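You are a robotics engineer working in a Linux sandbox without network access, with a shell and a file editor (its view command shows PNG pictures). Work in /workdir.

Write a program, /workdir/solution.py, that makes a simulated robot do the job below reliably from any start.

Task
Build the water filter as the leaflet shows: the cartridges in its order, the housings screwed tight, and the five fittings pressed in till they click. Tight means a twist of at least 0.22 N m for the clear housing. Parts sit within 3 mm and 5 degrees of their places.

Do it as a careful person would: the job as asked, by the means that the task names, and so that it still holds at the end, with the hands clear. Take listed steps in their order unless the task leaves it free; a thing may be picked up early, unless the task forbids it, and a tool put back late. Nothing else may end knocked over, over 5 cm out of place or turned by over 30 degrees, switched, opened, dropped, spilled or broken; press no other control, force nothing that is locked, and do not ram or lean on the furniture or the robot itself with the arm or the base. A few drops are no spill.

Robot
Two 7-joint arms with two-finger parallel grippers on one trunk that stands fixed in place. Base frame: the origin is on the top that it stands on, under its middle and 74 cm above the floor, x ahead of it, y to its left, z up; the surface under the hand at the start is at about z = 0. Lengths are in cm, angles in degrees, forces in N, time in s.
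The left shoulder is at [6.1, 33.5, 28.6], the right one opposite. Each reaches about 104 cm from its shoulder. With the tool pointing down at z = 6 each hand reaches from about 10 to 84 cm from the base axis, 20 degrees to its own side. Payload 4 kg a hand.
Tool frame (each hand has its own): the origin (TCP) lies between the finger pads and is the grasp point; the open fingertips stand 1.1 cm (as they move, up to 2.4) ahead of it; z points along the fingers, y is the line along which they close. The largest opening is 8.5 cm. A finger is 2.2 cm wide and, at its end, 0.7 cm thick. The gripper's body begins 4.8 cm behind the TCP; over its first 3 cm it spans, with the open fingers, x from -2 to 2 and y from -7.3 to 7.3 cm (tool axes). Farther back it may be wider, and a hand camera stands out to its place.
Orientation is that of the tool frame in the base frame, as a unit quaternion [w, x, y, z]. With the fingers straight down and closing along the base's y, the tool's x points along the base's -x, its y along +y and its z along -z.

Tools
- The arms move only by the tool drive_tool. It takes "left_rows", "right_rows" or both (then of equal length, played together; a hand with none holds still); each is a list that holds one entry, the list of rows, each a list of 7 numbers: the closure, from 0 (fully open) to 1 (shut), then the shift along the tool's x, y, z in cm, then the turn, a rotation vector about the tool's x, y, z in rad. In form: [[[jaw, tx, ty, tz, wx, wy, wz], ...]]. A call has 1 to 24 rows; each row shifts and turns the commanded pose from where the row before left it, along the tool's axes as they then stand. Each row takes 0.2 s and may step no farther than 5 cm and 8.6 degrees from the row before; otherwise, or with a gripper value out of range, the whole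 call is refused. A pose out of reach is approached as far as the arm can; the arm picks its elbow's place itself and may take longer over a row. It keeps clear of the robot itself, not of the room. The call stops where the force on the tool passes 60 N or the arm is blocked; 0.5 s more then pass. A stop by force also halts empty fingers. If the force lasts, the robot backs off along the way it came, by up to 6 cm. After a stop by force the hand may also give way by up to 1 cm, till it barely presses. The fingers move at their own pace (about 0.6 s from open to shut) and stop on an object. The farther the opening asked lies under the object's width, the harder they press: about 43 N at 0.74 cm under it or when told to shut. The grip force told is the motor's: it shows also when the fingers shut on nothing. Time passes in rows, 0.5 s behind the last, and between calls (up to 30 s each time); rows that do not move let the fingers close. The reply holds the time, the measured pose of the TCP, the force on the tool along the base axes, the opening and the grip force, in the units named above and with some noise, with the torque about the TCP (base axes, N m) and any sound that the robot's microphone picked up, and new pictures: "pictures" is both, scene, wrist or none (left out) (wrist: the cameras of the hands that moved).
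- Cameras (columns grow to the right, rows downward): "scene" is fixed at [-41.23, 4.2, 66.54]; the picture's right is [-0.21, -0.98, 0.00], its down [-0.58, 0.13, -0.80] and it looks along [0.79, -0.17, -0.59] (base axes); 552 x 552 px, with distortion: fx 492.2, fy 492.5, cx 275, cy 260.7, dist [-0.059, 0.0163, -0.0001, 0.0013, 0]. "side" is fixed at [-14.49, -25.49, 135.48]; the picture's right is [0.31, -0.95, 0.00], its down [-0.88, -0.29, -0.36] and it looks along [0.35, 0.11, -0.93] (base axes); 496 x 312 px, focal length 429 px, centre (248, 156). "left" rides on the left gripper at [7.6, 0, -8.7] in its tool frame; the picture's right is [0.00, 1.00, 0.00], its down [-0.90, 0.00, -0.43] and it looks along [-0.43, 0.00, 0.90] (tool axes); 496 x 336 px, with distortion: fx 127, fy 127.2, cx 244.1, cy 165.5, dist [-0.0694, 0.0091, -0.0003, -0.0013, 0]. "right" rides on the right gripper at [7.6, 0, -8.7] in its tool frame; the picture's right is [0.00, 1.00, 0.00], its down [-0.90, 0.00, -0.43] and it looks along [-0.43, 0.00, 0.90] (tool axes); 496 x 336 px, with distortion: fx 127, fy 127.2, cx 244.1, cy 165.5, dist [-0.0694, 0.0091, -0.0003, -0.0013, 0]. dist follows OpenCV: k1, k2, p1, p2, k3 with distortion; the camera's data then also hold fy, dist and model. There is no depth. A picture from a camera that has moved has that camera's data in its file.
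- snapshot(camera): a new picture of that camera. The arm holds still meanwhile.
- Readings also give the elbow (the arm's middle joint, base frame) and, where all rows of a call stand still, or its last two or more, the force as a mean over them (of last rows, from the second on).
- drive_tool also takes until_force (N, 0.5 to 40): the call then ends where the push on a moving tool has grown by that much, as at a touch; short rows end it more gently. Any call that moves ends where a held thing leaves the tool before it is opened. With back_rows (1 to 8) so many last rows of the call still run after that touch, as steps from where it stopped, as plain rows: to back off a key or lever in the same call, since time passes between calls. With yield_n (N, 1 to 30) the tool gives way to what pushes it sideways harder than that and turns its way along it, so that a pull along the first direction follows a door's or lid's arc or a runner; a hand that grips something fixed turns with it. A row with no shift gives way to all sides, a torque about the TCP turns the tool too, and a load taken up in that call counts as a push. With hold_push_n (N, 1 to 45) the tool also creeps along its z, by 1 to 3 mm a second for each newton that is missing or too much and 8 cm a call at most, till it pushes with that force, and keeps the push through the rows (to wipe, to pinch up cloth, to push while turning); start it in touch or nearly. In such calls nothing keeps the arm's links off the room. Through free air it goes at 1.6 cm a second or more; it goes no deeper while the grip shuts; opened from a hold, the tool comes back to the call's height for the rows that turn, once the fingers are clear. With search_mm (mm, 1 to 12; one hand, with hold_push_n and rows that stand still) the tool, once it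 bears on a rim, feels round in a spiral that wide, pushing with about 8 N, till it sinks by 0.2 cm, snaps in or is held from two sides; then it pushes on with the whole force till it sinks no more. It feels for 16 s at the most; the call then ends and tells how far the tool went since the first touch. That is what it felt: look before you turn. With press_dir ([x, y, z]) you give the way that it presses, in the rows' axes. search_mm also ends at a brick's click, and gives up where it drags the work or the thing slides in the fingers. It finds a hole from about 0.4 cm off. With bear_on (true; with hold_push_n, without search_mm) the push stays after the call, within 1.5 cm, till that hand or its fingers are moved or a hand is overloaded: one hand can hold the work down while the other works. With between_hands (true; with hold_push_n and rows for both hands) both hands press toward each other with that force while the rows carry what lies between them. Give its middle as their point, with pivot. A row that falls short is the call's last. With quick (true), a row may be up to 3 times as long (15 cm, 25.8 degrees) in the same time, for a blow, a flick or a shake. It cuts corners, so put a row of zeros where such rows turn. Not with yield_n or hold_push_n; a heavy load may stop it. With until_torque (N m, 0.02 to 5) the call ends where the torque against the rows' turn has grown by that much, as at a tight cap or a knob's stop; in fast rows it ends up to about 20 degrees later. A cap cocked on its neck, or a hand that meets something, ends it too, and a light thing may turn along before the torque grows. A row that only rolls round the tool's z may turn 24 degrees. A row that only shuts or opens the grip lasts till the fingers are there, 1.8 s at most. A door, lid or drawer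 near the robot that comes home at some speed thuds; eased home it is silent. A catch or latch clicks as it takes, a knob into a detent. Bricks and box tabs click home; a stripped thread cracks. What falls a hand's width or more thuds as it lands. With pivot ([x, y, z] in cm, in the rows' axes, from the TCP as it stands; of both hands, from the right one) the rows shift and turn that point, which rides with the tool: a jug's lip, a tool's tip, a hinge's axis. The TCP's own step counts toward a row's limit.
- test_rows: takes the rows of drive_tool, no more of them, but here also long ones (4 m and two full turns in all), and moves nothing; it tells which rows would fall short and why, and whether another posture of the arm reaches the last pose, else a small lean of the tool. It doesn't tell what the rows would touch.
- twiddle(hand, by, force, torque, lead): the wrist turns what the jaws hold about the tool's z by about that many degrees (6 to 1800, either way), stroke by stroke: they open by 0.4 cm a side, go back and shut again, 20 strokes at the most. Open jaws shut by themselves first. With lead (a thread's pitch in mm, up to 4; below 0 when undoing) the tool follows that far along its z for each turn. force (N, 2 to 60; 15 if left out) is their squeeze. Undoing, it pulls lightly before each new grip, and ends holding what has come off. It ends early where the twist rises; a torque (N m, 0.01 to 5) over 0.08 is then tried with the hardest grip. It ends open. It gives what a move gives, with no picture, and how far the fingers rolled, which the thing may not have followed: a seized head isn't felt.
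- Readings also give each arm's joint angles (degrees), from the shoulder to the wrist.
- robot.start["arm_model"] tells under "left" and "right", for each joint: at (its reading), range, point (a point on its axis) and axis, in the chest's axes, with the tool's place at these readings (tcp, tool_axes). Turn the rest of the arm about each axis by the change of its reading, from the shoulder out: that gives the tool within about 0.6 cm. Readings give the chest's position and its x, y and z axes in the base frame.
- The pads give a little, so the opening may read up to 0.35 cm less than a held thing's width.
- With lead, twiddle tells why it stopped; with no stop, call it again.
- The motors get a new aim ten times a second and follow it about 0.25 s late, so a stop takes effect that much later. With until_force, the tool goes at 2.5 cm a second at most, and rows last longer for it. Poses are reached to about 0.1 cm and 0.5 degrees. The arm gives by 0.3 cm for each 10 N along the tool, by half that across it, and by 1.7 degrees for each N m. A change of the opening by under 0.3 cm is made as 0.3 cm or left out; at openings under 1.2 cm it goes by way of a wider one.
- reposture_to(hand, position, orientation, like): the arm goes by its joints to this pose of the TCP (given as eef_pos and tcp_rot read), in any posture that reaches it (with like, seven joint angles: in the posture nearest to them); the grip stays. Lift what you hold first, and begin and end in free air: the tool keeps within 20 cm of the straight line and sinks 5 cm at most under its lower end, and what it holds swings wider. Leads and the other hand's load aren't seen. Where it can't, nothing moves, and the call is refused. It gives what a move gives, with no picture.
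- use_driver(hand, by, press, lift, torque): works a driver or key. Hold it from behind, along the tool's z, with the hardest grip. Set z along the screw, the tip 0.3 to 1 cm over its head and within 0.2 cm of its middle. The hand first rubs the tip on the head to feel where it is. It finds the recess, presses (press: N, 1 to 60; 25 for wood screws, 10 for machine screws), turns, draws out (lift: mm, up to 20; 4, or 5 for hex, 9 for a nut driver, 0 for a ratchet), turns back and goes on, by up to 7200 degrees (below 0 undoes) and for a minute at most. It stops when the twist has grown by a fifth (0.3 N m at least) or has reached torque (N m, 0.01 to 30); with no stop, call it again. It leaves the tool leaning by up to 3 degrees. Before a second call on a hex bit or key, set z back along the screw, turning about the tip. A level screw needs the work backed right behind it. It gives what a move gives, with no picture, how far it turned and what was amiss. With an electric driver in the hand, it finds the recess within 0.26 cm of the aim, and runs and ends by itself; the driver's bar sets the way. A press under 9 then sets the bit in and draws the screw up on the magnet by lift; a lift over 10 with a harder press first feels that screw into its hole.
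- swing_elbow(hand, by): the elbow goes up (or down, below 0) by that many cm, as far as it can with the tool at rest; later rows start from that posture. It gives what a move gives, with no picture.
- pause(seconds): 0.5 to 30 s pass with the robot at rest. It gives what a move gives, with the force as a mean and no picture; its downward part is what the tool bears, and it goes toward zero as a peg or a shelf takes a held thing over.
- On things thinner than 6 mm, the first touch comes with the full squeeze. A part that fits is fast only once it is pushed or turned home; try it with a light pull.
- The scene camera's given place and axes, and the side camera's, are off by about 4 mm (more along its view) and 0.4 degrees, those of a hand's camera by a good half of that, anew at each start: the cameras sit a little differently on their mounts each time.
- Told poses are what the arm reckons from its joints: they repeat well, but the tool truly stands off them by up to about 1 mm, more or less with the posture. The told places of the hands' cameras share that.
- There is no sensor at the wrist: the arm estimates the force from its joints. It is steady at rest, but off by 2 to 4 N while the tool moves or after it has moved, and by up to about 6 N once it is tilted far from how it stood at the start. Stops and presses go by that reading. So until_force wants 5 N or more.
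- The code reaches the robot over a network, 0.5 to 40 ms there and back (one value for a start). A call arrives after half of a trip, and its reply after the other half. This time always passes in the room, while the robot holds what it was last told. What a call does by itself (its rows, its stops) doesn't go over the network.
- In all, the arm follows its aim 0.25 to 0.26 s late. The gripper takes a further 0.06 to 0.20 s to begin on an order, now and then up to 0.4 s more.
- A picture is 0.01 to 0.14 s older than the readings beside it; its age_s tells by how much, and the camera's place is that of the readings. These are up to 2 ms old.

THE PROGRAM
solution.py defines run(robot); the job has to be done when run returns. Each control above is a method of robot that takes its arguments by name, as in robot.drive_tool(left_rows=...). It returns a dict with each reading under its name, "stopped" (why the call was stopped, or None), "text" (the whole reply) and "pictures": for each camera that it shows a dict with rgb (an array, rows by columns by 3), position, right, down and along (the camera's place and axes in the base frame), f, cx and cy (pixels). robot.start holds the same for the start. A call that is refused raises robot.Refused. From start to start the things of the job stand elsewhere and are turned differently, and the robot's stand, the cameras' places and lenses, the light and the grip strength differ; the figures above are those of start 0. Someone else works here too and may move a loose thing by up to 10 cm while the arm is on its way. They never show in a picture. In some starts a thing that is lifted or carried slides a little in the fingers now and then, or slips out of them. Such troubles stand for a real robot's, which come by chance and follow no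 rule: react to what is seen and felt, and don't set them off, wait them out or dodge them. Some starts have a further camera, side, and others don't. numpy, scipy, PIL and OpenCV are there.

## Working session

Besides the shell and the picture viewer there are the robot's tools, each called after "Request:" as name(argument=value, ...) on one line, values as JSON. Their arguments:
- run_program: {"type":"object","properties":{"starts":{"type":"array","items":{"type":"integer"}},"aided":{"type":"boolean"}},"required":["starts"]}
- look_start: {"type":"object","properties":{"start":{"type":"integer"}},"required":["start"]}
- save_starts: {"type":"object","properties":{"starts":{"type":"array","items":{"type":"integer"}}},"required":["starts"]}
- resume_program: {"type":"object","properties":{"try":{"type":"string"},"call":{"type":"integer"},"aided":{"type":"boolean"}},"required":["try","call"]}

Start 0 reads:
t: 0.0
left_eef_pos: [45.11, 8.81, 26.06]
left_tcp_rot: [0.0, 0.0, 1.0, 0.0]
left_force: [0.0, 0.0, 0.0]
left_wrist_torque: [0.0, 0.0, 0.0]
left_gripper_width: 8.53
left_grip_force: 0.0
left_joint angles: [13.9, 25.4, -26.8, 85.7, 11.7, 71.8, 137.8]
left_elbow: [23.39, 29.29, 66.69]
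right_eef_pos: [44.88, -30.63, 32.18]
right_tcp_rot: [0.0, 0.0, 1.0, 0.001]
right_force: [0.0, 0.0, 0.0]
right_wrist_torque: [0.0, 0.0, 0.0]
right_gripper_width: 8.53
right_grip_force: 0.1
right_joint angles: [-47.6, 33.7, -85.5, 89.6, 33.6, 87.8, 141.6]
right_elbow: [20.61, -50.6, 63.89]
chest position: [0.0, 0.0, 28.59]
chest axes: [[1.0, 0.0004, 0.0], [-0.0004, 1.0, 0.0], [0.0, 0.0, 1.0]]
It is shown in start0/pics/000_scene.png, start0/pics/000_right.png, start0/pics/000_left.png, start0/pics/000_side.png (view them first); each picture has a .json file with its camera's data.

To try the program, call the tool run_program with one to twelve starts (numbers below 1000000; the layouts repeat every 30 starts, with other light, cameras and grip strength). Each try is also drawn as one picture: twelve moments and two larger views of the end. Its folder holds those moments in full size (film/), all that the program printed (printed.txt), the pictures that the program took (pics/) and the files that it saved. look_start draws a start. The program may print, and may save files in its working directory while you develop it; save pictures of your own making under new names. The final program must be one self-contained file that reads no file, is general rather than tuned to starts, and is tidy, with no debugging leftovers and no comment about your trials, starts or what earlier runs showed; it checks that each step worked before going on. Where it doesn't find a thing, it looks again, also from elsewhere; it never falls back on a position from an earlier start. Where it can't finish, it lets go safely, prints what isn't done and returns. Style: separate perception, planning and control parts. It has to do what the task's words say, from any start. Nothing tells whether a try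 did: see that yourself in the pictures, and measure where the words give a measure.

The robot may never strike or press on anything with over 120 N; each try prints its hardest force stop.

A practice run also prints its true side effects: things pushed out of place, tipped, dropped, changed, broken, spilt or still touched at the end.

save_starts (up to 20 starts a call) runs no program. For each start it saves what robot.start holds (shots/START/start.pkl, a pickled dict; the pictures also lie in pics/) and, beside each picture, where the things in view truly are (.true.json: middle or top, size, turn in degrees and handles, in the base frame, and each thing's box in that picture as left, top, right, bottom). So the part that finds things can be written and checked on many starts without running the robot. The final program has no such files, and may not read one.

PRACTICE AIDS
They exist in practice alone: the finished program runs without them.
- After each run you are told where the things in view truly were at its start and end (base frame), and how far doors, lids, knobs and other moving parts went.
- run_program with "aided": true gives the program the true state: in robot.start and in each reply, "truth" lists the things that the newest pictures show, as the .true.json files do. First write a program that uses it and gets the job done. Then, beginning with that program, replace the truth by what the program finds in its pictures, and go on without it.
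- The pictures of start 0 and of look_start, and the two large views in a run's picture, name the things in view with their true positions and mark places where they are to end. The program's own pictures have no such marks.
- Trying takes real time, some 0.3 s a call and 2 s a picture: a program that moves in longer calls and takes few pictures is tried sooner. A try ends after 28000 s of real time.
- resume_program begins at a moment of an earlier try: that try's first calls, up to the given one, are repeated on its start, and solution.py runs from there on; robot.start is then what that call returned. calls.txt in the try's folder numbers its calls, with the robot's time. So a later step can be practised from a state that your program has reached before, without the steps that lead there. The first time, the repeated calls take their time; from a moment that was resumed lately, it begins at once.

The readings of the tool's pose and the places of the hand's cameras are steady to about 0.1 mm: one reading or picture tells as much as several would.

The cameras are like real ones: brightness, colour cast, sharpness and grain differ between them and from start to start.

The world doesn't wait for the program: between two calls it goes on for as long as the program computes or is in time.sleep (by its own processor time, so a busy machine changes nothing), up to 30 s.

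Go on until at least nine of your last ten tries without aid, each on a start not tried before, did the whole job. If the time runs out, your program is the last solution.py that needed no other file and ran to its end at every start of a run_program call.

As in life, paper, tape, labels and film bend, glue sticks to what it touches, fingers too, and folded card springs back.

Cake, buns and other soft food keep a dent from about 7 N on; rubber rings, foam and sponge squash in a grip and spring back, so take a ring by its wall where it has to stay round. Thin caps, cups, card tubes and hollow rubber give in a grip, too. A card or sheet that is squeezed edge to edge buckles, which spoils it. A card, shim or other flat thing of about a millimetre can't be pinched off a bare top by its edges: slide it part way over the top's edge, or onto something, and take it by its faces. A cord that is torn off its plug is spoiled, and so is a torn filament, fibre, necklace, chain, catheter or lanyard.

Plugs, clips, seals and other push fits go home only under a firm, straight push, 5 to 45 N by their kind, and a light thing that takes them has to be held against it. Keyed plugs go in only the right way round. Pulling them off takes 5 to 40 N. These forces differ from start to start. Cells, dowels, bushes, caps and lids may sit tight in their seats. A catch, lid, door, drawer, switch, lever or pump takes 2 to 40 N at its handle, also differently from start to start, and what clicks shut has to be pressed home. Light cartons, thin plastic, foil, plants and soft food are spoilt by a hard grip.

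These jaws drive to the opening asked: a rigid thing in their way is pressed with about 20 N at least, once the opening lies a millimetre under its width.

```bash
cd /workdir; ls -laR . | head -50; nproc; free -g; python3 -c "import cv2, numpy, scipy; print(cv2.__version__, numpy.__version__, scipy.__version__)"; cat start0/pics/*.json
```

```text
.:
total 16
drwxr-xr-x  4 agent agent 4096 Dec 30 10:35 .
drwxr-xr-x 22 root  root  4096 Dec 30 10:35 ..
drwxr-xr-x  2 agent agent 4096 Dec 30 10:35 pics
drwxr-xr-x  3 agent agent 4096 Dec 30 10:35 start0

./pics:
total 8
drwxr-xr-x 2 agent agent 4096 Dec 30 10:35 .
drwxr-xr-x 4 agent agent 4096 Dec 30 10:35 ..

./start0:
total 12
drwxr-xr-x 3 agent agent 4096 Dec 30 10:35 .
drwxr-xr-x 4 agent agent 4096 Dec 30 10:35 ..
drwxr-xr-x 2 agent agent 4096 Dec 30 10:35 pics

./start0/pics:
total 1212
drwxr-xr-x 2 agent agent   4096 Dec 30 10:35 .
drwxr-xr-x 3 agent agent   4096 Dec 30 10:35 ..
-rw-r--r-- 1 agent agent    270 Jan  1  1970 000_left.json
-rw-r--r-- 1 agent agent 248725 Jan  1  1970 000_left.png
-rw-r--r-- 1 agent agent    271 Jan  1  1970 000_right.json
-rw-r--r-- 1 agent agent 242145 Jan  1  1970 000_right.png
-rw-r--r-- 1 agent agent    272 Jan  1  1970 000_scene.json
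-rw-r--r-- 1 agent agent 449814 Jan  1  1970 000_scene.png
-rw-r--r-- 1 agent agent    196 Jan  1  1970 000_side.json
-rw-r--r-- 1 agent agent 269227 Jan  1  1970 000_side.png
2
               total        used        free      shared  buff/cache   available
Mem:               3           0           3           0           0           3
Swap:              0           0           0
4.12.0 2.3.5 1.16.1
{"position": [37.65, 8.76, 34.76], "right": [-0.0003, 1.0, 0.0012], "down": [0.9033, -0.0003, 0.429], "along": [0.429, 0.0012, -0.9033], "f": 127.0, "cx": 244.1, "cy": 165.5, "fy": 127.2, "dist": [-0.0694, 0.0091, -0.0003, -0.0013, 0], "model": "radial", "age_s": 0.044}{"position": [37.32, -30.68, 40.85], "right": [-0.0, 1.0, 0.0017], "down": [0.9029, -0.0007, 0.4299], "along": [0.4299, 0.0015, -0.9029], "f": 127.0, "cx": 244.1, "cy": 165.5, "fy": 127.2, "dist": [-0.0694, 0.0091, -0.0003, -0.0013, 0], "model": "radial", "age_s": 0.014}{"position": [-41.23, 4.2, 66.54], "right": [-0.2135, -0.9769, 0.0], "down": [-0.5812, 0.127, -0.8038], "along": [0.7853, -0.1716, -0.5949], "f": 492.2, "cx": 275.0, "cy": 260.7, "fy": 492.5, "dist": [-0.059, 0.0163, -0.0001, 0.0013, 0], "model": "radial", "age_s": 0.028}{"position": [-14.49, -25.49, 135.48], "right": [0.3122, -0.95, 0.0], "down": [-0.8845, -0.2907, -0.3648], "along": [0.3466, 0.1139, -0.9311], "f": 428.6, "cx": 248.0, "cy": 156.0, "age_s": 0.016}
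```

View /workdir/start0/pics/000_scene.png

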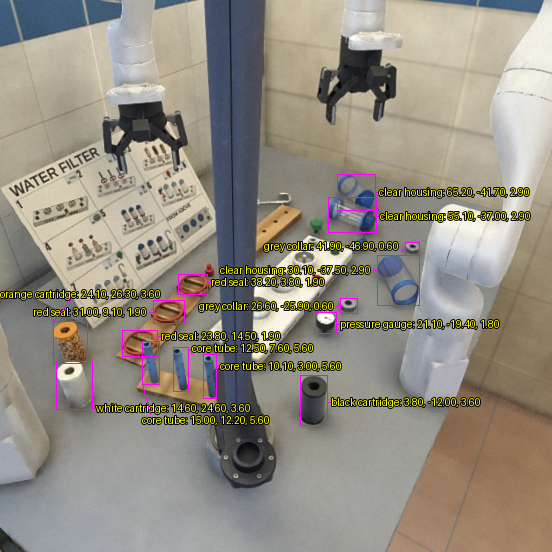

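View /workdir/start0/pics/000_right.png

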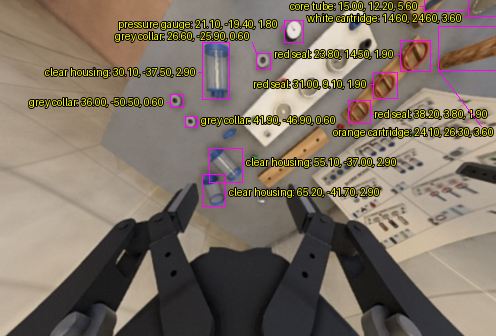

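View /workdir/start0/pics/000_left.png

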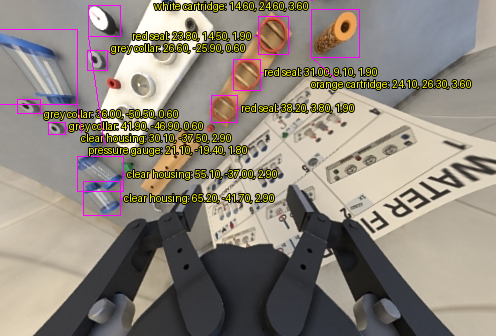

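View /workdir/start0/pics/000_side.png

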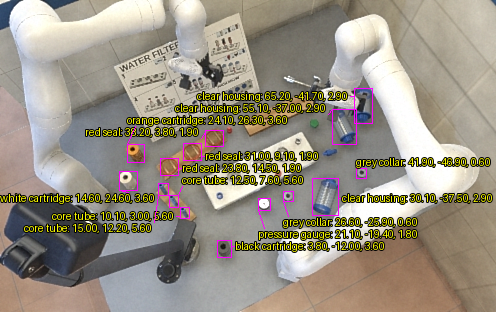

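Request:
save_starts(starts=[0,1,2,3,4,5,6,7,8,9,10,11,12,13,14,15,16,17,18,19])

```text
shots/0: start.pkl, pics/000_scene.true.json, pics/000_right.true.json, pics/000_left.true.json, pics/000_side.true.json
shots/1: start.pkl, pics/000_scene.true.json, pics/000_right.true.json, pics/000_left.true.json, pics/000_side.true.json
shots/2: start.pkl, pics/000_scene.true.json, pics/000_right.true.json, pics/000_left.true.json, pics/000_side.true.json
shots/3: start.pkl, pics/000_scene.true.json, pics/000_right.true.json, pics/000_left.true.json, pics/000_side.true.json
shots/4: start.pkl, pics/000_scene.true.json, pics/000_right.true.json, pics/000_left.true.json, pics/000_side.true.json
shots/5: start.pkl, pics/000_scene.true.json, pics/000_right.true.json, pics/000_left.true.json, pics/000_side.true.json
shots/6: start.pkl, pics/000_scene.true.json, pics/000_right.true.json, pics/000_left.true.json, pics/000_side.true.json
shots/7: start.pkl, pics/000_scene.true.json, pics/000_right.true.json, pics/000_left.true.json, pics/000_side.true.json
shots/8: start.pkl, pics/000_scene.true.json, pics/000_right.true.json, pics/000_left.true.json, pics/000_side.true.json
shots/9: start.pkl, pics/000_scene.true.json, pics/000_right.true.json, pics/000_left.true.json, pics/000_side.true.json
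shots/10: start.pkl, pics/000_scene.true.json, pics/000_right.true.json, pics/000_left.true.json, pics/000_side.true.json
shots/11: start.pkl, pics/000_scene.true.json, pics/000_right.true.json, pics/000_left.true.json, pics/000_side.true.json
shots/12: start.pkl, pics/000_scene.true.json, pics/000_right.true.json, pics/000_left.true.json, pics/000_side.true.json
shots/13: start.pkl, pics/000_scene.true.json, pics/000_right.true.json, pics/000_left.true.json, pics/000_side.true.json
shots/14: start.pkl, pics/000_scene.true.json, pics/000_right.true.json, pics/000_left.true.json, pics/000_side.true.json
shots/15: start.pkl, pics/000_scene.true.json, pics/000_right.true.json, pics/000_left.true.json, pics/000_side.true.json
shots/16: start.pkl, pics/000_scene.true.json, pics/000_right.true.json, pics/000_left.true.json, pics/000_side.true.json
shots/17: start.pkl, pics/000_scene.true.json, pics/000_right.true.json, pics/000_left.true.json, pics/000_side.true.json
shots/18: start.pkl, pics/000_scene.true.json, pics/000_right.true.json, pics/000_left.true.json, pics/000_side.true.json
shots/19: start.pkl, pics/000_scene.true.json, pics/000_right.true.json, pics/000_left.true.json, pics/000_side.true.json
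```

Request:
save_starts(starts=[20,21,22,23,24,25,26,27,28,29])

```text
shots/20: start.pkl, pics/000_scene.true.json, pics/000_right.true.json, pics/000_left.true.json, pics/000_side.true.json
shots/21: start.pkl, pics/000_scene.true.json, pics/000_right.true.json, pics/000_left.true.json, pics/000_side.true.json
shots/22: start.pkl, pics/000_scene.true.json, pics/000_right.true.json, pics/000_left.true.json, pics/000_side.true.json
shots/23: start.pkl, pics/000_scene.true.json, pics/000_right.true.json, pics/000_left.true.json, pics/000_side.true.json
shots/24: start.pkl, pics/000_scene.true.json, pics/000_right.true.json, pics/000_left.true.json, pics/000_side.true.json
shots/25: start.pkl, pics/000_scene.true.json, pics/000_right.true.json, pics/000_left.true.json, pics/000_side.true.json
shots/26: start.pkl, pics/000_scene.true.json, pics/000_right.true.json, pics/000_left.true.json, pics/000_side.true.json
shots/27: start.pkl, pics/000_scene.true.json, pics/000_right.true.json, pics/000_left.true.json, pics/000_side.true.json
shots/28: start.pkl, pics/000_scene.true.json, pics/000_right.true.json, pics/000_left.true.json, pics/000_side.true.json
shots/29: start.pkl, pics/000_scene.true.json, pics/000_right.true.json, pics/000_left.true.json, pics/000_side.true.json
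```

```bash
cd /workdir; ls -R shots/0; for c in scene right; do python3 -c "
import json
d=json.load(open('shots/0/pics/000_$c.true.json'))
print(type(d))
if isinstance(d,dict):
  for k,v in d.items():
    if isinstance(v,list):
      print(k)
      for x in v: print('  ',x)
    else: print(k,v)
else:
  for x in d: print(x)
"; done
python3 -c "
import pickle
d=pickle.load(open('shots/0/start.pkl','rb'))
for k,v in d.items():
  if k=='pictures':
    for c,p in v.items(): print(c,{a:(b if a!='rgb' else b.shape) for a,b in p.items()})
  else: print(k,v)
"
```

```text
shots/0:
pics
start.pkl

shots/0/pics:
000_left.json
000_left.png
000_left.true.json
000_right.json
000_right.png
000_right.true.json
000_scene.json
000_scene.png
000_scene.true.json
000_side.json
000_side.png
000_side.true.json
<class 'dict'>
time_s 0.0
things
   {'name': 'red seal', 'centre': [23.8, 14.5, 1.9], 'size': [6.0, 6.0, 0.5], 'yaw': -37.0, 'tilt': 0, 'foot_top_z': [1.6, 2.1], 'box': [122, 330, 157, 356]}
   {'name': 'core tube', 'centre': [10.1, 3.0, 5.6], 'size': [1.4, 1.3, 8.8], 'yaw': -28.0, 'tilt': 0, 'foot_top_z': [1.2, 10.0], 'box': [203, 354, 216, 398]}
   {'name': 'white cartridge', 'centre': [14.6, 24.6, 3.6], 'size': [3.9, 3.8, 7.2], 'yaw': 178.0, 'tilt': 0, 'foot_top_z': [0.0, 7.2], 'box': [56, 361, 92, 409]}
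   {'name': 'grey collar', 'centre': [26.6, -25.9, 0.6], 'size': [3.1, 3.1, 1.2], 'yaw': -165.0, 'tilt': 0, 'foot_top_z': [0.0, 1.2], 'box': [340, 298, 357, 313]}
   {'name': 'red seal', 'centre': [31.0, 9.1, 1.9], 'size': [6.0, 6.0, 0.5], 'yaw': -37.0, 'tilt': 0, 'foot_top_z': [1.6, 2.1], 'box': [153, 300, 184, 323]}
   {'name': 'core tube', 'centre': [12.5, 7.6, 5.6], 'size': [1.4, 1.3, 8.8], 'yaw': -28.0, 'tilt': 0, 'foot_top_z': [1.2, 10.0], 'box': [173, 347, 188, 391]}
   {'name': 'black cartridge', 'centre': [3.8, -12.0, 3.6], 'size': [3.9, 3.8, 7.2], 'yaw': -74.0, 'tilt': 0, 'foot_top_z': [0.0, 7.2], 'box': [300, 375, 327, 425]}
   {'name': 'grey collar', 'centre': [36.0, -50.5, 0.6], 'size': [3.1, 3.1, 1.2], 'yaw': 177.0, 'tilt': 0, 'foot_top_z': [0.0, 1.2]}
   {'name': 'red seal', 'centre': [38.2, 3.8, 1.9], 'size': [6.0, 6.0, 0.5], 'yaw': -37.0, 'tilt': 0, 'foot_top_z': [1.6, 2.1], 'box': [178, 274, 207, 294]}
   {'name': 'core tube', 'centre': [15.0, 12.2, 5.6], 'size': [1.4, 1.3, 8.8], 'yaw': -28.0, 'tilt': 0, 'foot_top_z': [1.2, 10.0], 'box': [142, 341, 159, 384]}
   {'name': 'orange cartridge', 'centre': [24.1, 26.3, 3.6], 'size': [3.9, 3.8, 7.2], 'yaw': 155.0, 'tilt': 0, 'foot_top_z': [0.0, 7.2], 'box': [53, 321, 87, 363]}
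   {'name': 'grey collar', 'centre': [41.9, -46.9, 0.6], 'size': [3.1, 3.1, 1.2], 'yaw': 145.0, 'tilt': 0, 'foot_top_z': [0.0, 1.2], 'box': [405, 242, 419, 255]}
   {'name': 'clear housing', 'centre': [55.1, -37.0, 2.9], 'size': [5.8, 5.8, 11.0], 'yaw': -141.0, 'tilt': 90, 'foot_top_z': [0.0, 5.8], 'box': [328, 197, 376, 232]}
   {'name': 'clear housing', 'centre': [30.1, -37.5, 2.9], 'size': [5.8, 5.8, 11.0], 'yaw': -3.0, 'tilt': 90, 'foot_top_z': [0.0, 5.8], 'box': [377, 255, 419, 305]}
   {'name': 'clear housing', 'centre': [65.2, -41.7, 2.9], 'size': [5.8, 5.8, 11.0], 'yaw': -169.0, 'tilt': 90, 'foot_top_z': [0.0, 5.8], 'box': [337, 174, 375, 210]}
   {'name': 'pressure gauge', 'centre': [21.1, -19.4, 1.8], 'size': [3.6, 3.6, 3.6], 'yaw': -1.0, 'tilt': 0, 'foot_top_z': [0.0, 3.6], 'box': [315, 312, 336, 333]}
<class 'dict'>
time_s 0.0
things
   {'name': 'red seal', 'centre': [23.8, 14.5, 1.9], 'size': [6.0, 6.0, 0.5], 'yaw': -37.0, 'tilt': 0, 'foot_top_z': [1.6, 2.1], 'box': [400, 40, 430, 71]}
   {'name': 'core tube', 'centre': [10.1, 3.0, 5.6], 'size': [1.4, 1.3, 8.8], 'yaw': -28.0, 'tilt': 0, 'foot_top_z': [1.2, 10.0]}
   {'name': 'white cartridge', 'centre': [14.6, 24.6, 3.6], 'size': [3.9, 3.8, 7.2], 'yaw': 178.0, 'tilt': 0, 'foot_top_z': [0.0, 7.2], 'box': [468, -36, 544, 16]}
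   {'name': 'grey collar', 'centre': [26.6, -25.9, 0.6], 'size': [3.1, 3.1, 1.2], 'yaw': -165.0, 'tilt': 0, 'foot_top_z': [0.0, 1.2], 'box': [256, 53, 270, 69]}
   {'name': 'red seal', 'centre': [31.0, 9.1, 1.9], 'size': [6.0, 6.0, 0.5], 'yaw': -37.0, 'tilt': 0, 'foot_top_z': [1.6, 2.1], 'box': [373, 72, 397, 98]}
   {'name': 'core tube', 'centre': [12.5, 7.6, 5.6], 'size': [1.4, 1.3, 8.8], 'yaw': -28.0, 'tilt': 0, 'foot_top_z': [1.2, 10.0]}
   {'name': 'black cartridge', 'centre': [3.8, -12.0, 3.6], 'size': [3.9, 3.8, 7.2], 'yaw': -74.0, 'tilt': 0, 'foot_top_z': [0.0, 7.2]}
   {'name': 'grey collar', 'centre': [36.0, -50.5, 0.6], 'size': [3.1, 3.1, 1.2], 'yaw': 177.0, 'tilt': 0, 'foot_top_z': [0.0, 1.2], 'box': [170, 94, 183, 107]}
   {'name': 'red seal', 'centre': [38.2, 3.8, 1.9], 'size': [6.0, 6.0, 0.5], 'yaw': -37.0, 'tilt': 0, 'foot_top_z': [1.6, 2.1], 'box': [348, 100, 370, 123]}
   {'name': 'core tube', 'centre': [15.0, 12.2, 5.6], 'size': [1.4, 1.3, 8.8], 'yaw': -28.0, 'tilt': 0, 'foot_top_z': [1.2, 10.0], 'box': [424, -16, 468, 11]}
   {'name': 'orange cartridge', 'centre': [24.1, 26.3, 3.6], 'size': [3.9, 3.8, 7.2], 'yaw': 155.0, 'tilt': 0, 'foot_top_z': [0.0, 7.2], 'box': [438, 26, 524, 70]}
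   {'name': 'grey collar', 'centre': [41.9, -46.9, 0.6], 'size': [3.1, 3.1, 1.2], 'yaw': 145.0, 'tilt': 0, 'foot_top_z': [0.0, 1.2], 'box': [185, 116, 197, 127]}
   {'name': 'clear housing', 'centre': [55.1, -37.0, 2.9], 'size': [5.8, 5.8, 11.0], 'yaw': -141.0, 'tilt': 90, 'foot_top_z': [0.0, 5.8], 'box': [209, 148, 242, 182]}
   {'name': 'clear housing', 'centre': [30.1, -37.5, 2.9], 'size': [5.8, 5.8, 11.0], 'yaw': -3.0, 'tilt': 90, 'foot_top_z': [0.0, 5.8], 'box': [202, 42, 229, 99]}
   {'name': 'clear housing', 'centre': [65.2, -41.7, 2.9], 'size': [5.8, 5.8, 11.0], 'yaw': -169.0, 'tilt': 90, 'foot_top_z': [0.0, 5.8], 'box': [202, 174, 225, 206]}
   {'name': 'pressure gauge', 'centre': [21.1, -19.4, 1.8], 'size': [3.6, 3.6, 3.6], 'yaw': -1.0, 'tilt': 0, 'foot_top_z': [0.0, 3.6], 'box': [284, 20, 303, 42]}
stopped None
text t: 0.0
left_eef_pos: [45.11, 8.81, 26.06]
left_tcp_rot: [0.0, 0.0, 1.0, 0.0]
left_force: [0.0, 0.0, 0.0]
left_wrist_torque: [0.0, 0.0, 0.0]
left_gripper_width: 8.53
left_grip_force: 0.0
left_joint angles: [13.9, 25.4, -26.8, 85.7, 11.7, 71.8, 137.8]
left_elbow: [23.39, 29.29, 66.69]
right_eef_pos: [44.88, -30.63, 32.18]
right_tcp_rot: [0.0, 0.0, 1.0, 0.001]
right_force: [0.0, 0.0, 0.0]
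right_wrist_torque: [0.0, 0.0, 0.0]
right_gripper_width: 8.53
right_grip_force: 0.1
right_joint angles: [-47.6, 33.7, -85.5, 89.6, 33.6, 87.8, 141.6]
right_elbow: [20.61, -50.6, 63.89]
chest position: [0.0, 0.0, 28.59]
chest axes: [[1.0, 0.0004, 0.0], [-0.0004, 1.0, 0.0], [0.0, 0.0, 1.0]]
t 0.0
left_eef_pos [45.11, 8.81, 26.06]
left_tcp_rot [0.0, 0.0, 1.0, 0.0]
left_force [0.0, 0.0, 0.0]
left_wrist_torque [0.0, 0.0, 0.0]
left_gripper_width 8.53
left_grip_force 0.0
left_joint angles [13.9, 25.4, -26.8, 85.7, 11.7, 71.8, 137.8]
left_elbow [23.39, 29.29, 66.69]
right_eef_pos [44.88, -30.63, 32.18]
right_tcp_rot [0.0, 0.0, 1.0, 0.001]
right_force [0.0, 0.0, 0.0]
right_wrist_torque [0.0, 0.0, 0.0]
right_gripper_width 8.53
right_grip_force 0.1
right_joint angles [-47.6, 33.7, -85.5, 89.6, 33.6, 87.8, 141.6]
right_elbow [20.61, -50.6, 63.89]
chest position [0.0, 0.0, 28.59]
chest axes [[1.0, 0.0004, 0.0], [-0.0004, 1.0, 0.0], [0.0, 0.0, 1.0]]
scene {'position': array([-41.23,   4.2 ,  66.54]), 'right': array([-0.2135, -0.9769,  0.    ]), 'down': array([-0.5812,  0.127 , -0.8038]), 'along': array([ 0.7853, -0.1716, -0.5949]), 'f': 492.2, 'cx': 275.0, 'cy': 260.7, 'fy': 492.5, 'dist': array([-0.059 ,  0.0163, -0.0001,  0.0013,  0.    ]), 'model': 'radial', 'age_s': 0.028, 'rgb': (552, 552, 3)}
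right {'position': array([ 37.32, -30.68,  40.85]), 'right': array([-0.    ,  1.    ,  0.0017]), 'down': array([ 9.029e-01, -7.000e-04,  4.299e-01]), 'along': array([ 0.4299,  0.0015, -0.9029]), 'f': 127.0, 'cx': 244.1, 'cy': 165.5, 'fy': 127.2, 'dist': array([-0.0694,  0.0091, -0.0003, -0.0013,  0.    ]), 'model': 'radial', 'age_s': 0.014, 'rgb': (336, 496, 3)}
left {'position': array([37.65,  8.76, 34.76]), 'right': array([-3.0e-04,  1.0e+00,  1.2e-03]), 'down': array([ 9.033e-01, -3.000e-04,  4.290e-01]), 'along': array([ 0.429 ,  0.0012, -0.9033]), 'f': 127.0, 'cx': 244.1, 'cy': 165.5, 'fy': 127.2, 'dist': array([-0.0694,  0.0091, -0.0003, -0.0013,  0.    ]), 'model': 'radial', 'age_s': 0.044, 'rgb': (336, 496, 3)}
side {'position': array([-14.49, -25.49, 135.48]), 'right': array([ 0.3122, -0.95  ,  0.    ]), 'down': array([-0.8845, -0.2907, -0.3648]), 'along': array([ 0.3466,  0.1139, -0.9311]), 'f': 428.6, 'cx': 248.0, 'cy': 156.0, 'age_s': 0.016, 'rgb': (312, 496, 3)}
arm_model {'left': {'at': [13.85, 25.37, -26.83, 85.66, 11.74, 71.8, 137.85], 'range': [[-175.0, 175.0], [-126.0, 126.0], [-175.0, 175.0], [2.0, 145.0], [-175.0, 175.0], [-117.0, 117.0], [-175.0, 175.0]], 'point': [[6.0, 33.0, -12.83], [6.13, 33.52, 0.0], [15.03, 31.98, 19.01], [23.4, 29.33, 38.14], [37.69, 15.56, 31.75], [45.14, 8.8, 28.43], [45.12, 8.79, 11.69]], 'axis': [[0.0, 0.0, -1.0], [0.2395, 0.9709, 0.0], [0.416, -0.1026, 0.9035], [0.6096, 0.7688, -0.1934], [0.7043, -0.6372, -0.3129], [0.6708, 0.7416, -0.0002], [-0.0006, 0.0003, -1.0]], 'slides': [False, False, False, False, False, False, False], 'tcp': [45.11, 8.8, -2.52], 'tool_axes': [[-1.0, -0.0004, 0.0006], [-0.0004, 1.0, 0.0003], [-0.0006, 0.0003, -1.0]]}, 'right': {'at': [-47.64, 33.73, -85.49, 89.56, 33.62, 87.8, 141.65], 'range': [[-175.0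, 175.0], [-126.0, 126.0], [-175.0, 175.0], [2.0, 145.0], [-175.0, 175.0], [-117.0, 117.0], [-175.0, 175.0]], 'point': [[6.0, -33.0, -12.83], [5.6, -33.36, 0.0], [13.0, -42.42, 17.5], [20.56, -50.63, 35.35], [36.57, -37.28, 34.92], [44.86, -30.7, 34.53], [44.86, -30.67, 17.78]], 'axis': [[0.0, 0.0, 1.0], [0.7389, 0.6738, 0.0], [-0.3742, 0.4103, -0.8316], [-0.5005, 0.6656, 0.5536], [-0.7836, -0.6202, 0.0373], [-0.6206, 0.7841, 0.0003], [-0.0007, -0.001, 1.0]], 'slides': [False, False, False, False, False, False, False], 'tcp': [44.87, -30.65, 3.58], 'tool_axes': [[-1.0, -0.0002, -0.0007], [-0.0002, 1.0, 0.001], [0.0007, 0.001, -1.0]]}}
```

```bash
cd /workdir; mkdir -p v; python3 -c "
import pickle,cv2,numpy as np
for s in range(4):
  d=pickle.load(open(f'shots/{s}/start.pkl','rb'))
  for c,p in d['pictures'].items():
    im=p['rgb'][:,:,::-1]
    cv2.imwrite(f'v/s{s}_{c}.png',cv2.resize(im,None,fx=2.5,fy=2.5,interpolation=cv2.INTER_CUBIC))
d=pickle.load(open(f'shots/0/start.pkl','rb'))
im=d['pictures']['scene']['rgb'][:,:,::-1]
cv2.imwrite('v/leaf0.png',cv2.resize(im[120:340,0:230],None,fx=6,fy=6,interpolation=cv2.INTER_CUBIC))
"
```

```text
(no output)
```

View /workdir/v/leaf0.png

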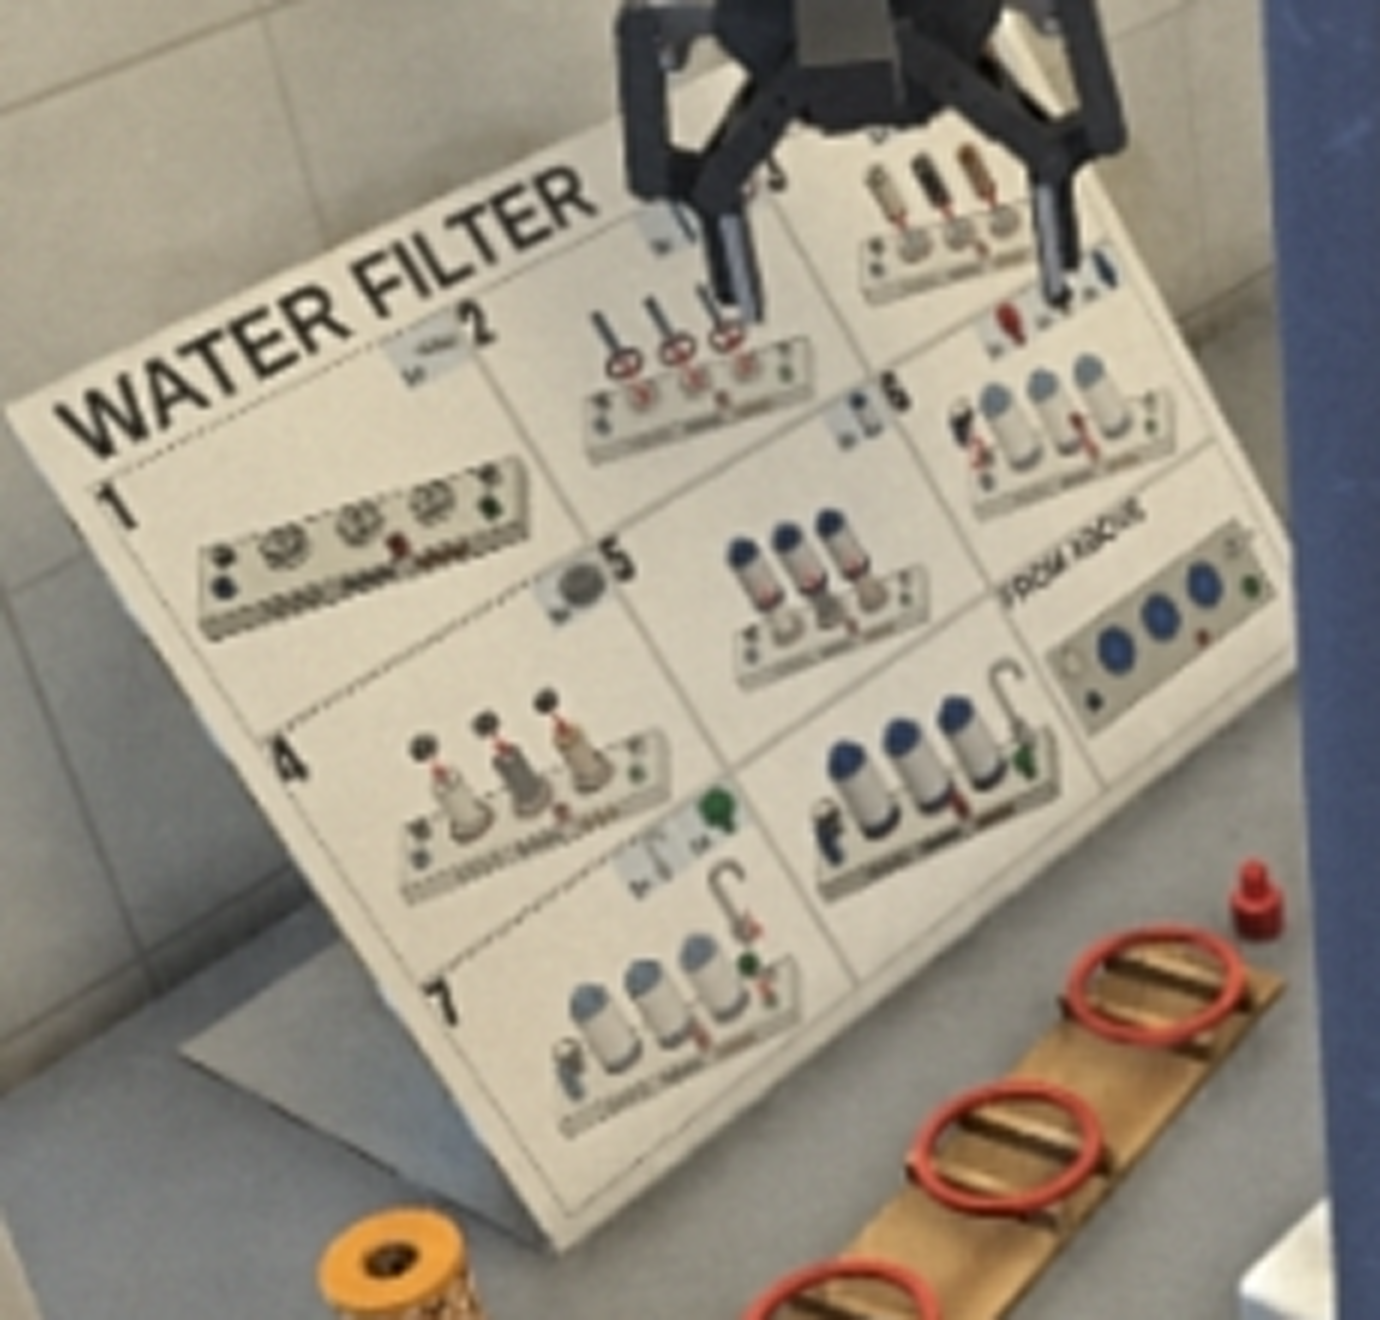

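View /workdir/v/s0_scene.png

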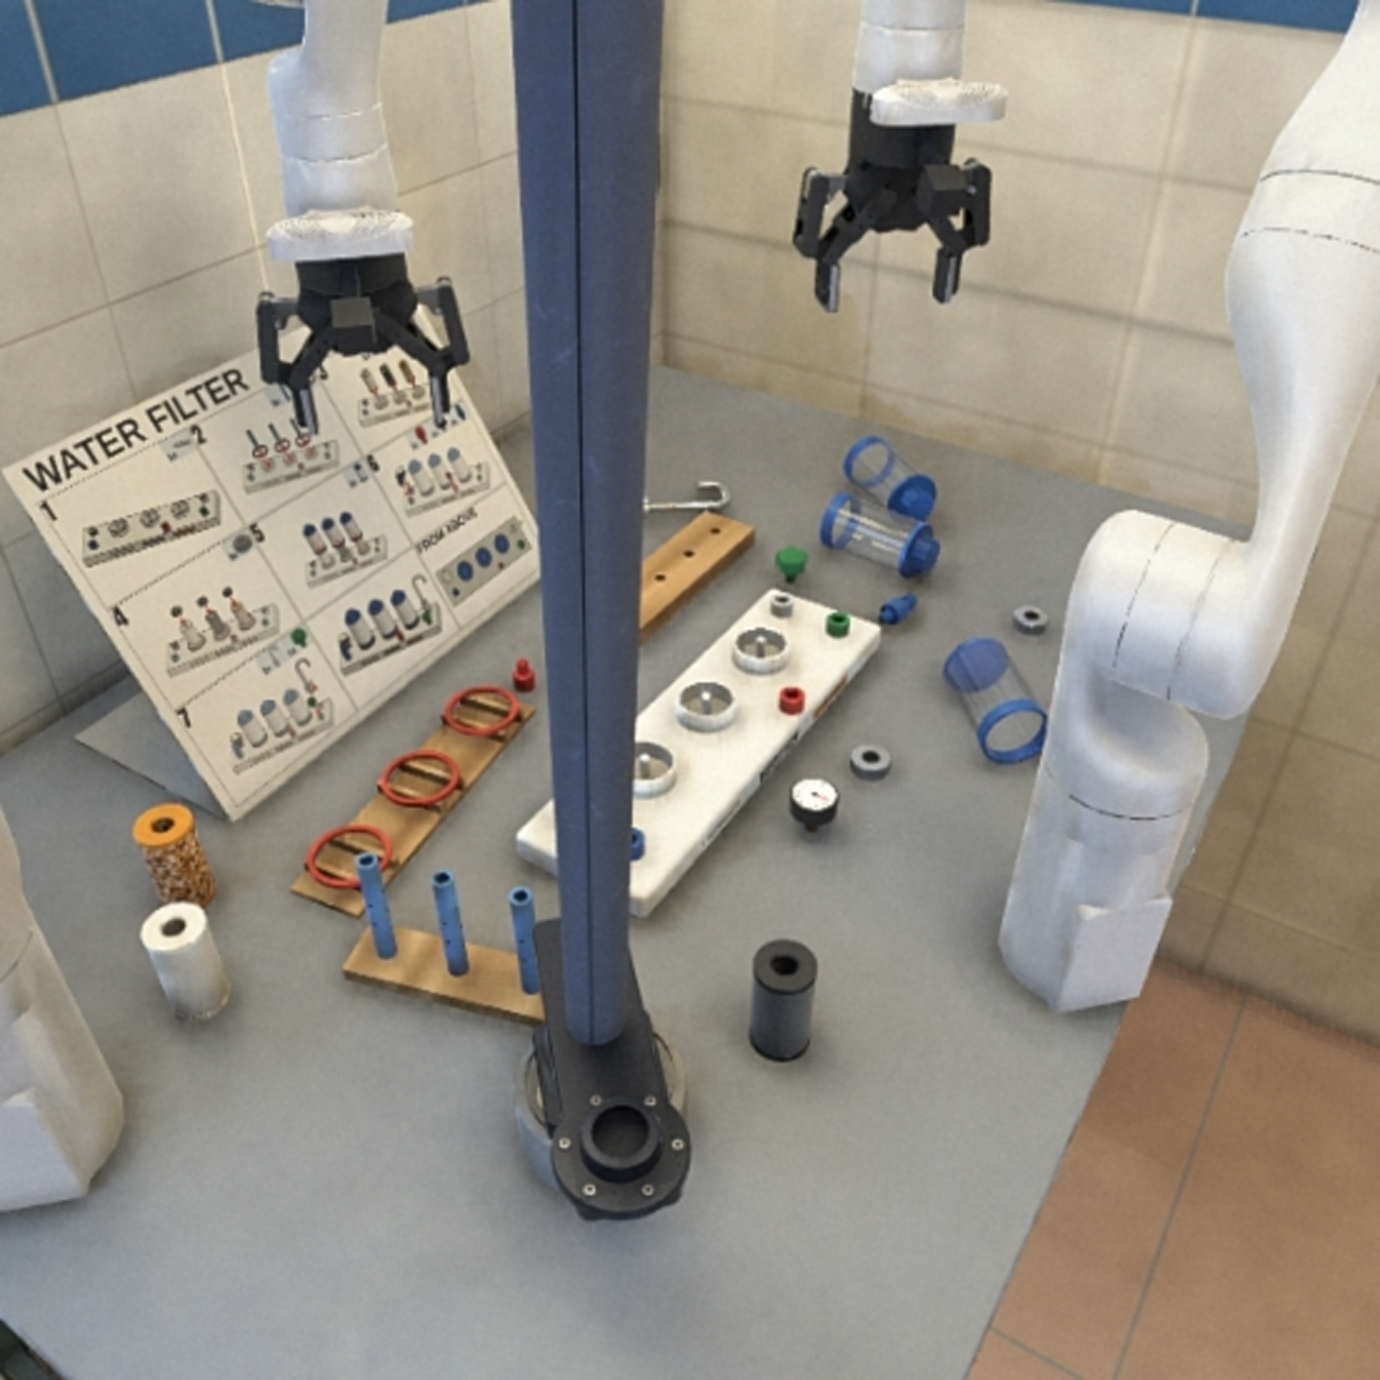

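View /workdir/v/s0_side.png

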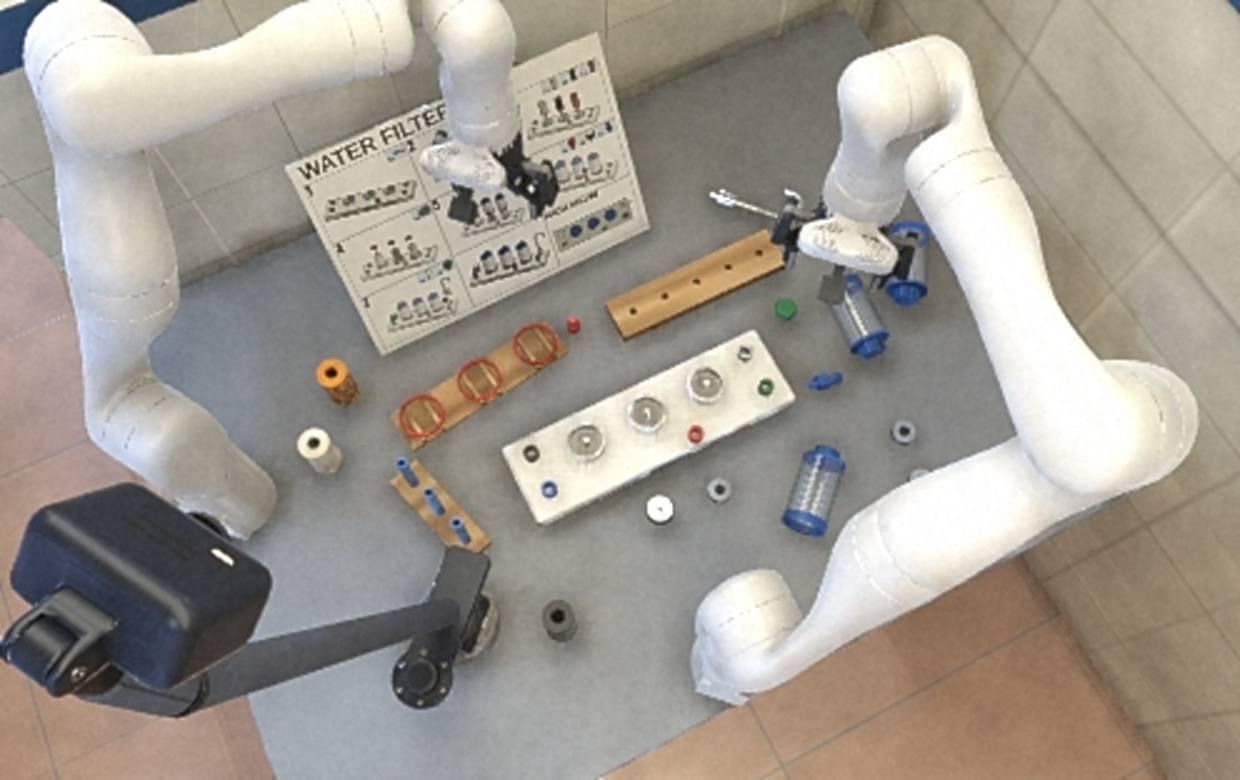

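```bash
cd /workdir; python3 -c "
import pickle,cv2,numpy as np
for k in range(5):
  ims=[]
  for s in range(6*k,6*k+6):
    d=pickle.load(open(f'shots/{s}/start.pkl','rb'))
    im=d['pictures']['scene']['rgb'][:,:,::-1].copy()
    print(s,list(d['pictures']),im.shape,d['pictures']['scene']['position'],d['left_eef_pos'],d['right_eef_pos'],d['chest position'],[ (p['f'],p['rgb'].shape) for p in d['pictures'].values()])
    im=cv2.resize(im,(640,int(640*im.shape[0]/im.shape[1])))
    c=np.zeros((640,640,3),np.uint8); c[:min(640,im.shape[0])]=im[:640]
    cv2.putText(c,str(s),(5,30),0,1,(0,255,255),2)
    ims.append(c)
  cv2.imwrite(f'v/m{k}.png',np.vstack([np.hstack(ims[:3]),np.hstack(ims[3:])]))
"
```

```text
0 ['scene', 'right', 'left', 'side'] (552, 552, 3) [-41.23   4.2   66.54] [45.11, 8.81, 26.06] [44.88, -30.63, 32.18] [0.0, 0.0, 28.59] [(492.2, (552, 552, 3)), (127.0, (336, 496, 3)), (127.0, (336, 496, 3)), (428.6, (312, 496, 3))]
1 ['scene', 'right', 'left', 'side'] (552, 552, 3) [-21.08  31.64  77.66] [45.41, 6.72, 26.35] [44.99, -30.52, 27.81] [-0.01, 0.02, 28.59] [(572.4, (552, 552, 3)), (127.0, (336, 496, 3)), (127.0, (336, 496, 3)), (428.6, (312, 496, 3))]
2 ['scene', 'right', 'left', 'side'] (552, 552, 3) [86.26 15.   93.34] [43.17, 61.61, 31.48] [37.13, 6.08, 22.62] [-0.0, 0.01, 28.58] [(395.9, (552, 552, 3)), (127.0, (336, 496, 3)), (127.0, (336, 496, 3)), (311.0, (312, 496, 3))]
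3 ['scene', 'right', 'left', 'side'] (552, 552, 3) [27.81 82.93 68.29] [50.95, 36.56, 24.91] [45.01, -9.34, 29.78] [-0.01, -0.01, 28.61] [(497.2, (552, 552, 3)), (127.0, (336, 496, 3)), (127.0, (336, 496, 3)), (296.8, (312, 496, 3))]
4 ['scene', 'right', 'left', 'side'] (552, 552, 3) [89.84 28.08 82.05] [53.95, 44.42, 28.28] [37.51, -3.26, 34.91] [-0.0, 0.0, 28.56] [(486.1, (552, 552, 3)), (127.0, (336, 496, 3)), (127.0, (336, 496, 3)), (276.3, (312, 496, 3))]
5 ['scene', 'right', 'left', 'side'] (552, 552, 3) [80.45 54.37 69.22] [44.19, 12.76, 34.28] [47.5, -26.53, 33.9] [0.0, 0.0, 28.58] [(542.5, (552, 552, 3)), (127.0, (336, 496, 3)), (127.0, (336, 496, 3)), (428.6, (312, 496, 3))]
6 ['scene', 'right', 'left', 'side'] (552, 552, 3) [-25.14  16.51  87.91] [44.9, 9.93, 26.03] [46.44, -28.36, 34.77] [-0.0, 0.03, 28.58] [(588.5, (552, 552, 3)), (127.0, (336, 496, 3)), (127.0, (336, 496, 3)), (428.6, (312, 496, 3))]
7 ['scene', 'right', 'left', 'side'] (552, 552, 3) [-35.12  97.35 122.81] [39.57, 48.65, 32.16] [37.32, 4.57, 31.83] [0.0, 0.01, 28.57] [(727.8, (552, 552, 3)), (127.0, (336, 496, 3)), (127.0, (336, 496, 3)), (357.4, (312, 496, 3))]
8 ['scene', 'right', 'left', 'side'] (552, 552, 3) [-0.19 39.69 81.94] [54.14, 4.83, 28.21] [54.55, -45.48, 26.38] [-0.02, 0.01, 28.56] [(480.3, (552, 552, 3)), (127.0, (336, 496, 3)), (127.0, (336, 496, 3)), (405.6, (312, 496, 3))]
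9 ['scene', 'right', 'left', 'side'] (552, 552, 3) [-21.99 112.23 103.1 ] [44.94, 64.03, 30.65] [37.41, 3.69, 28.95] [0.0, 0.02, 28.58] [(667.0, (552, 552, 3)), (127.0, (336, 496, 3)), (127.0, (336, 496, 3)), (428.6, (312, 496, 3))]
10 ['scene', 'right', 'left', 'side'] (552, 552, 3) [24.21 75.81 79.39] [42.19, 18.31, 26.08] [49.36, -22.68, 30.29] [-0.01, -0.0, 28.56] [(532.1, (552, 552, 3)), (127.0, (336, 496, 3)), (127.0, (336, 496, 3)), (315.5, (312, 496, 3))]
11 ['scene', 'right', 'left', 'side'] (552, 552, 3) [ 83.2  -40.66  76.82] [38.2, 25.52, 35.15] [45.32, -7.9, 34.25] [0.0, 0.01, 28.59] [(519.8, (552, 552, 3)), (127.0, (336, 496, 3)), (127.0, (336, 496, 3)), (338.7, (312, 496, 3))]
12 ['scene', 'right', 'left', 'side'] (552, 552, 3) [ 70.48 -32.21  94.02] [42.66, 33.71, 26.88] [37.32, -4.34, 28.5] [-0.01, -0.01, 28.58] [(464.5, (552, 552, 3)), (127.0, (336, 496, 3)), (127.0, (336, 496, 3)), (400.6, (312, 496, 3))]
13 ['scene', 'right', 'left', 'side'] (552, 552, 3) [-42.39  20.7   68.55] [53.99, 6.21, 30.44] [46.48, -50.4, 32.28] [0.02, 0.01, 28.58] [(521.2, (552, 552, 3)), (127.0, (336, 496, 3)), (127.0, (336, 496, 3)), (415.3, (312, 496, 3))]
14 ['scene', 'right', 'left', 'side'] (552, 552, 3) [84.67  0.4  94.25] [48.83, 50.25, 28.67] [37.46, 3.5, 26.25] [-0.0, 0.0, 28.57] [(465.0, (552, 552, 3)), (127.0, (336, 496, 3)), (127.0, (336, 496, 3)), (428.6, (312, 496, 3))]
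15 ['scene', 'right', 'left', 'side'] (552, 552, 3) [ 94.76   1.7  125.43] [40.37, 44.69, 31.42] [37.43, -3.6, 28.21] [0.01, -0.01, 28.57] [(622.2, (552, 552, 3)), (127.0, (336, 496, 3)), (127.0, (336, 496, 3)), (428.6, (312, 496, 3))]
16 ['scene', 'right', 'left', 'side'] (552, 552, 3) [-26.02  77.27  68.8 ] [37.09, 51.62, 35.64] [45.24, 8.48, 29.82] [-0.0, 0.0, 28.56] [(433.3, (552, 552, 3)), (127.0, (336, 496, 3)), (127.0, (336, 496, 3)), (333.8, (312, 496, 3))]
17 ['scene', 'right', 'left', 'side'] (552, 552, 3) [ 37.77 102.73  83.48] [37.15, -5.92, 34.39] [40.42, -42.83, 29.47] [0.0, -0.03, 28.58] [(727.8, (552, 552, 3)), (127.0, (336, 496, 3)), (127.0, (336, 496, 3)), (381.1, (312, 496, 3))]
18 ['scene', 'right', 'left', 'side'] (552, 552, 3) [91.39 23.34 83.76] [47.14, 57.82, 29.96] [37.31, 5.41, 25.0] [-0.01, 0.0, 28.58] [(419.1, (552, 552, 3)), (127.0, (336, 496, 3)), (127.0, (336, 496, 3)), (428.6, (312, 496, 3))]
19 ['scene', 'right', 'left', 'side'] (552, 552, 3) [67.75 37.67 97.35] [45.02, 43.65, 34.08] [37.38, -4.03, 32.56] [-0.0, 0.01, 28.56] [(545.3, (552, 552, 3)), (127.0, (336, 496, 3)), (127.0, (336, 496, 3)), (266.0, (312, 496, 3))]
20 ['scene', 'right', 'left', 'side'] (552, 552, 3) [ 4.16 82.19 70.46] [45.95, 36.83, 26.73] [45.32, -7.86, 33.44] [-0.0, 0.01, 28.57] [(562.5, (552, 552, 3)), (127.0, (336, 496, 3)), (127.0, (336, 496, 3)), (339.1, (312, 496, 3))]
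21 ['scene', 'right', 'left', 'side'] (552, 552, 3) [84.59 86.42 99.14] [40.18, 22.31, 27.9] [43.08, -16.08, 28.44] [0.0, -0.01, 28.57] [(727.8, (552, 552, 3)), (127.0, (336, 496, 3)), (127.0, (336, 496, 3)), (415.8, (312, 496, 3))]
22 ['scene', 'right', 'left', 'side'] (552, 552, 3) [ 81.1  -53.5   84.29] [51.44, 44.84, 30.64] [37.38, -4.37, 31.14] [-0.01, -0.02, 28.58] [(528.6, (552, 552, 3)), (127.0, (336, 496, 3)), (127.0, (336, 496, 3)), (428.6, (312, 496, 3))]
23 ['scene', 'right', 'left', 'side'] (552, 552, 3) [-13.49 -41.3   93.84] [42.62, 17.28, 27.41] [49.97, -21.44, 30.0] [-0.01, -0.0, 28.58] [(592.0, (552, 552, 3)), (127.0, (336, 496, 3)), (127.0, (336, 496, 3)), (428.6, (312, 496, 3))]
24 ['scene', 'right', 'left', 'side'] (552, 552, 3) [39.79 80.27 73.18] [43.18, 15.81, 29.47] [43.31, -15.39, 33.63] [0.01, 0.01, 28.57] [(550.3, (552, 552, 3)), (127.0, (336, 496, 3)), (127.0, (336, 496, 3)), (354.4, (312, 496, 3))]
25 ['scene', 'right', 'left', 'side'] (552, 552, 3) [ 27.59 119.27  83.46] [46.54, 49.08, 28.03] [37.46, -3.49, 31.26] [-0.02, 0.0, 28.58] [(727.8, (552, 552, 3)), (127.0, (336, 496, 3)), (127.0, (336, 496, 3)), (428.6, (312, 496, 3))]
26 ['scene', 'right', 'left', 'side'] (552, 552, 3) [84.73 49.32 82.34] [43.95, 49.11, 35.57] [37.63, 0.48, 32.77] [-0.0, 0.01, 28.57] [(456.0, (552, 552, 3)), (127.0, (336, 496, 3)), (127.0, (336, 496, 3)), (365.7, (312, 496, 3))]
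27 ['scene', 'right', 'left', 'side'] (552, 552, 3) [-44.71  43.03  66.87] [46.73, 27.71, 35.62] [36.36, -9.55, 35.57] [-0.0, 0.0, 28.58] [(555.8, (552, 552, 3)), (127.0, (336, 496, 3)), (127.0, (336, 496, 3)), (298.8, (312, 496, 3))]
28 ['scene', 'right', 'left', 'side'] (552, 552, 3) [82.58 30.22 85.53] [40.43, 21.9, 29.09] [49.64, -21.94, 27.15] [0.0, 0.0, 28.59] [(527.7, (552, 552, 3)), (127.0, (336, 496, 3)), (127.0, (336, 496, 3)), (428.6, (312, 496, 3))]
29 ['scene', 'right', 'left', 'side'] (552, 552, 3) [48.96 74.48 64.45] [42.27, 18.07, 35.26] [42.97, -16.2, 26.86] [-0.01, 0.0, 28.58] [(607.0, (552, 552, 3)), (127.0, (336, 496, 3)), (127.0, (336, 496, 3)), (383.8, (312, 496, 3))]
```

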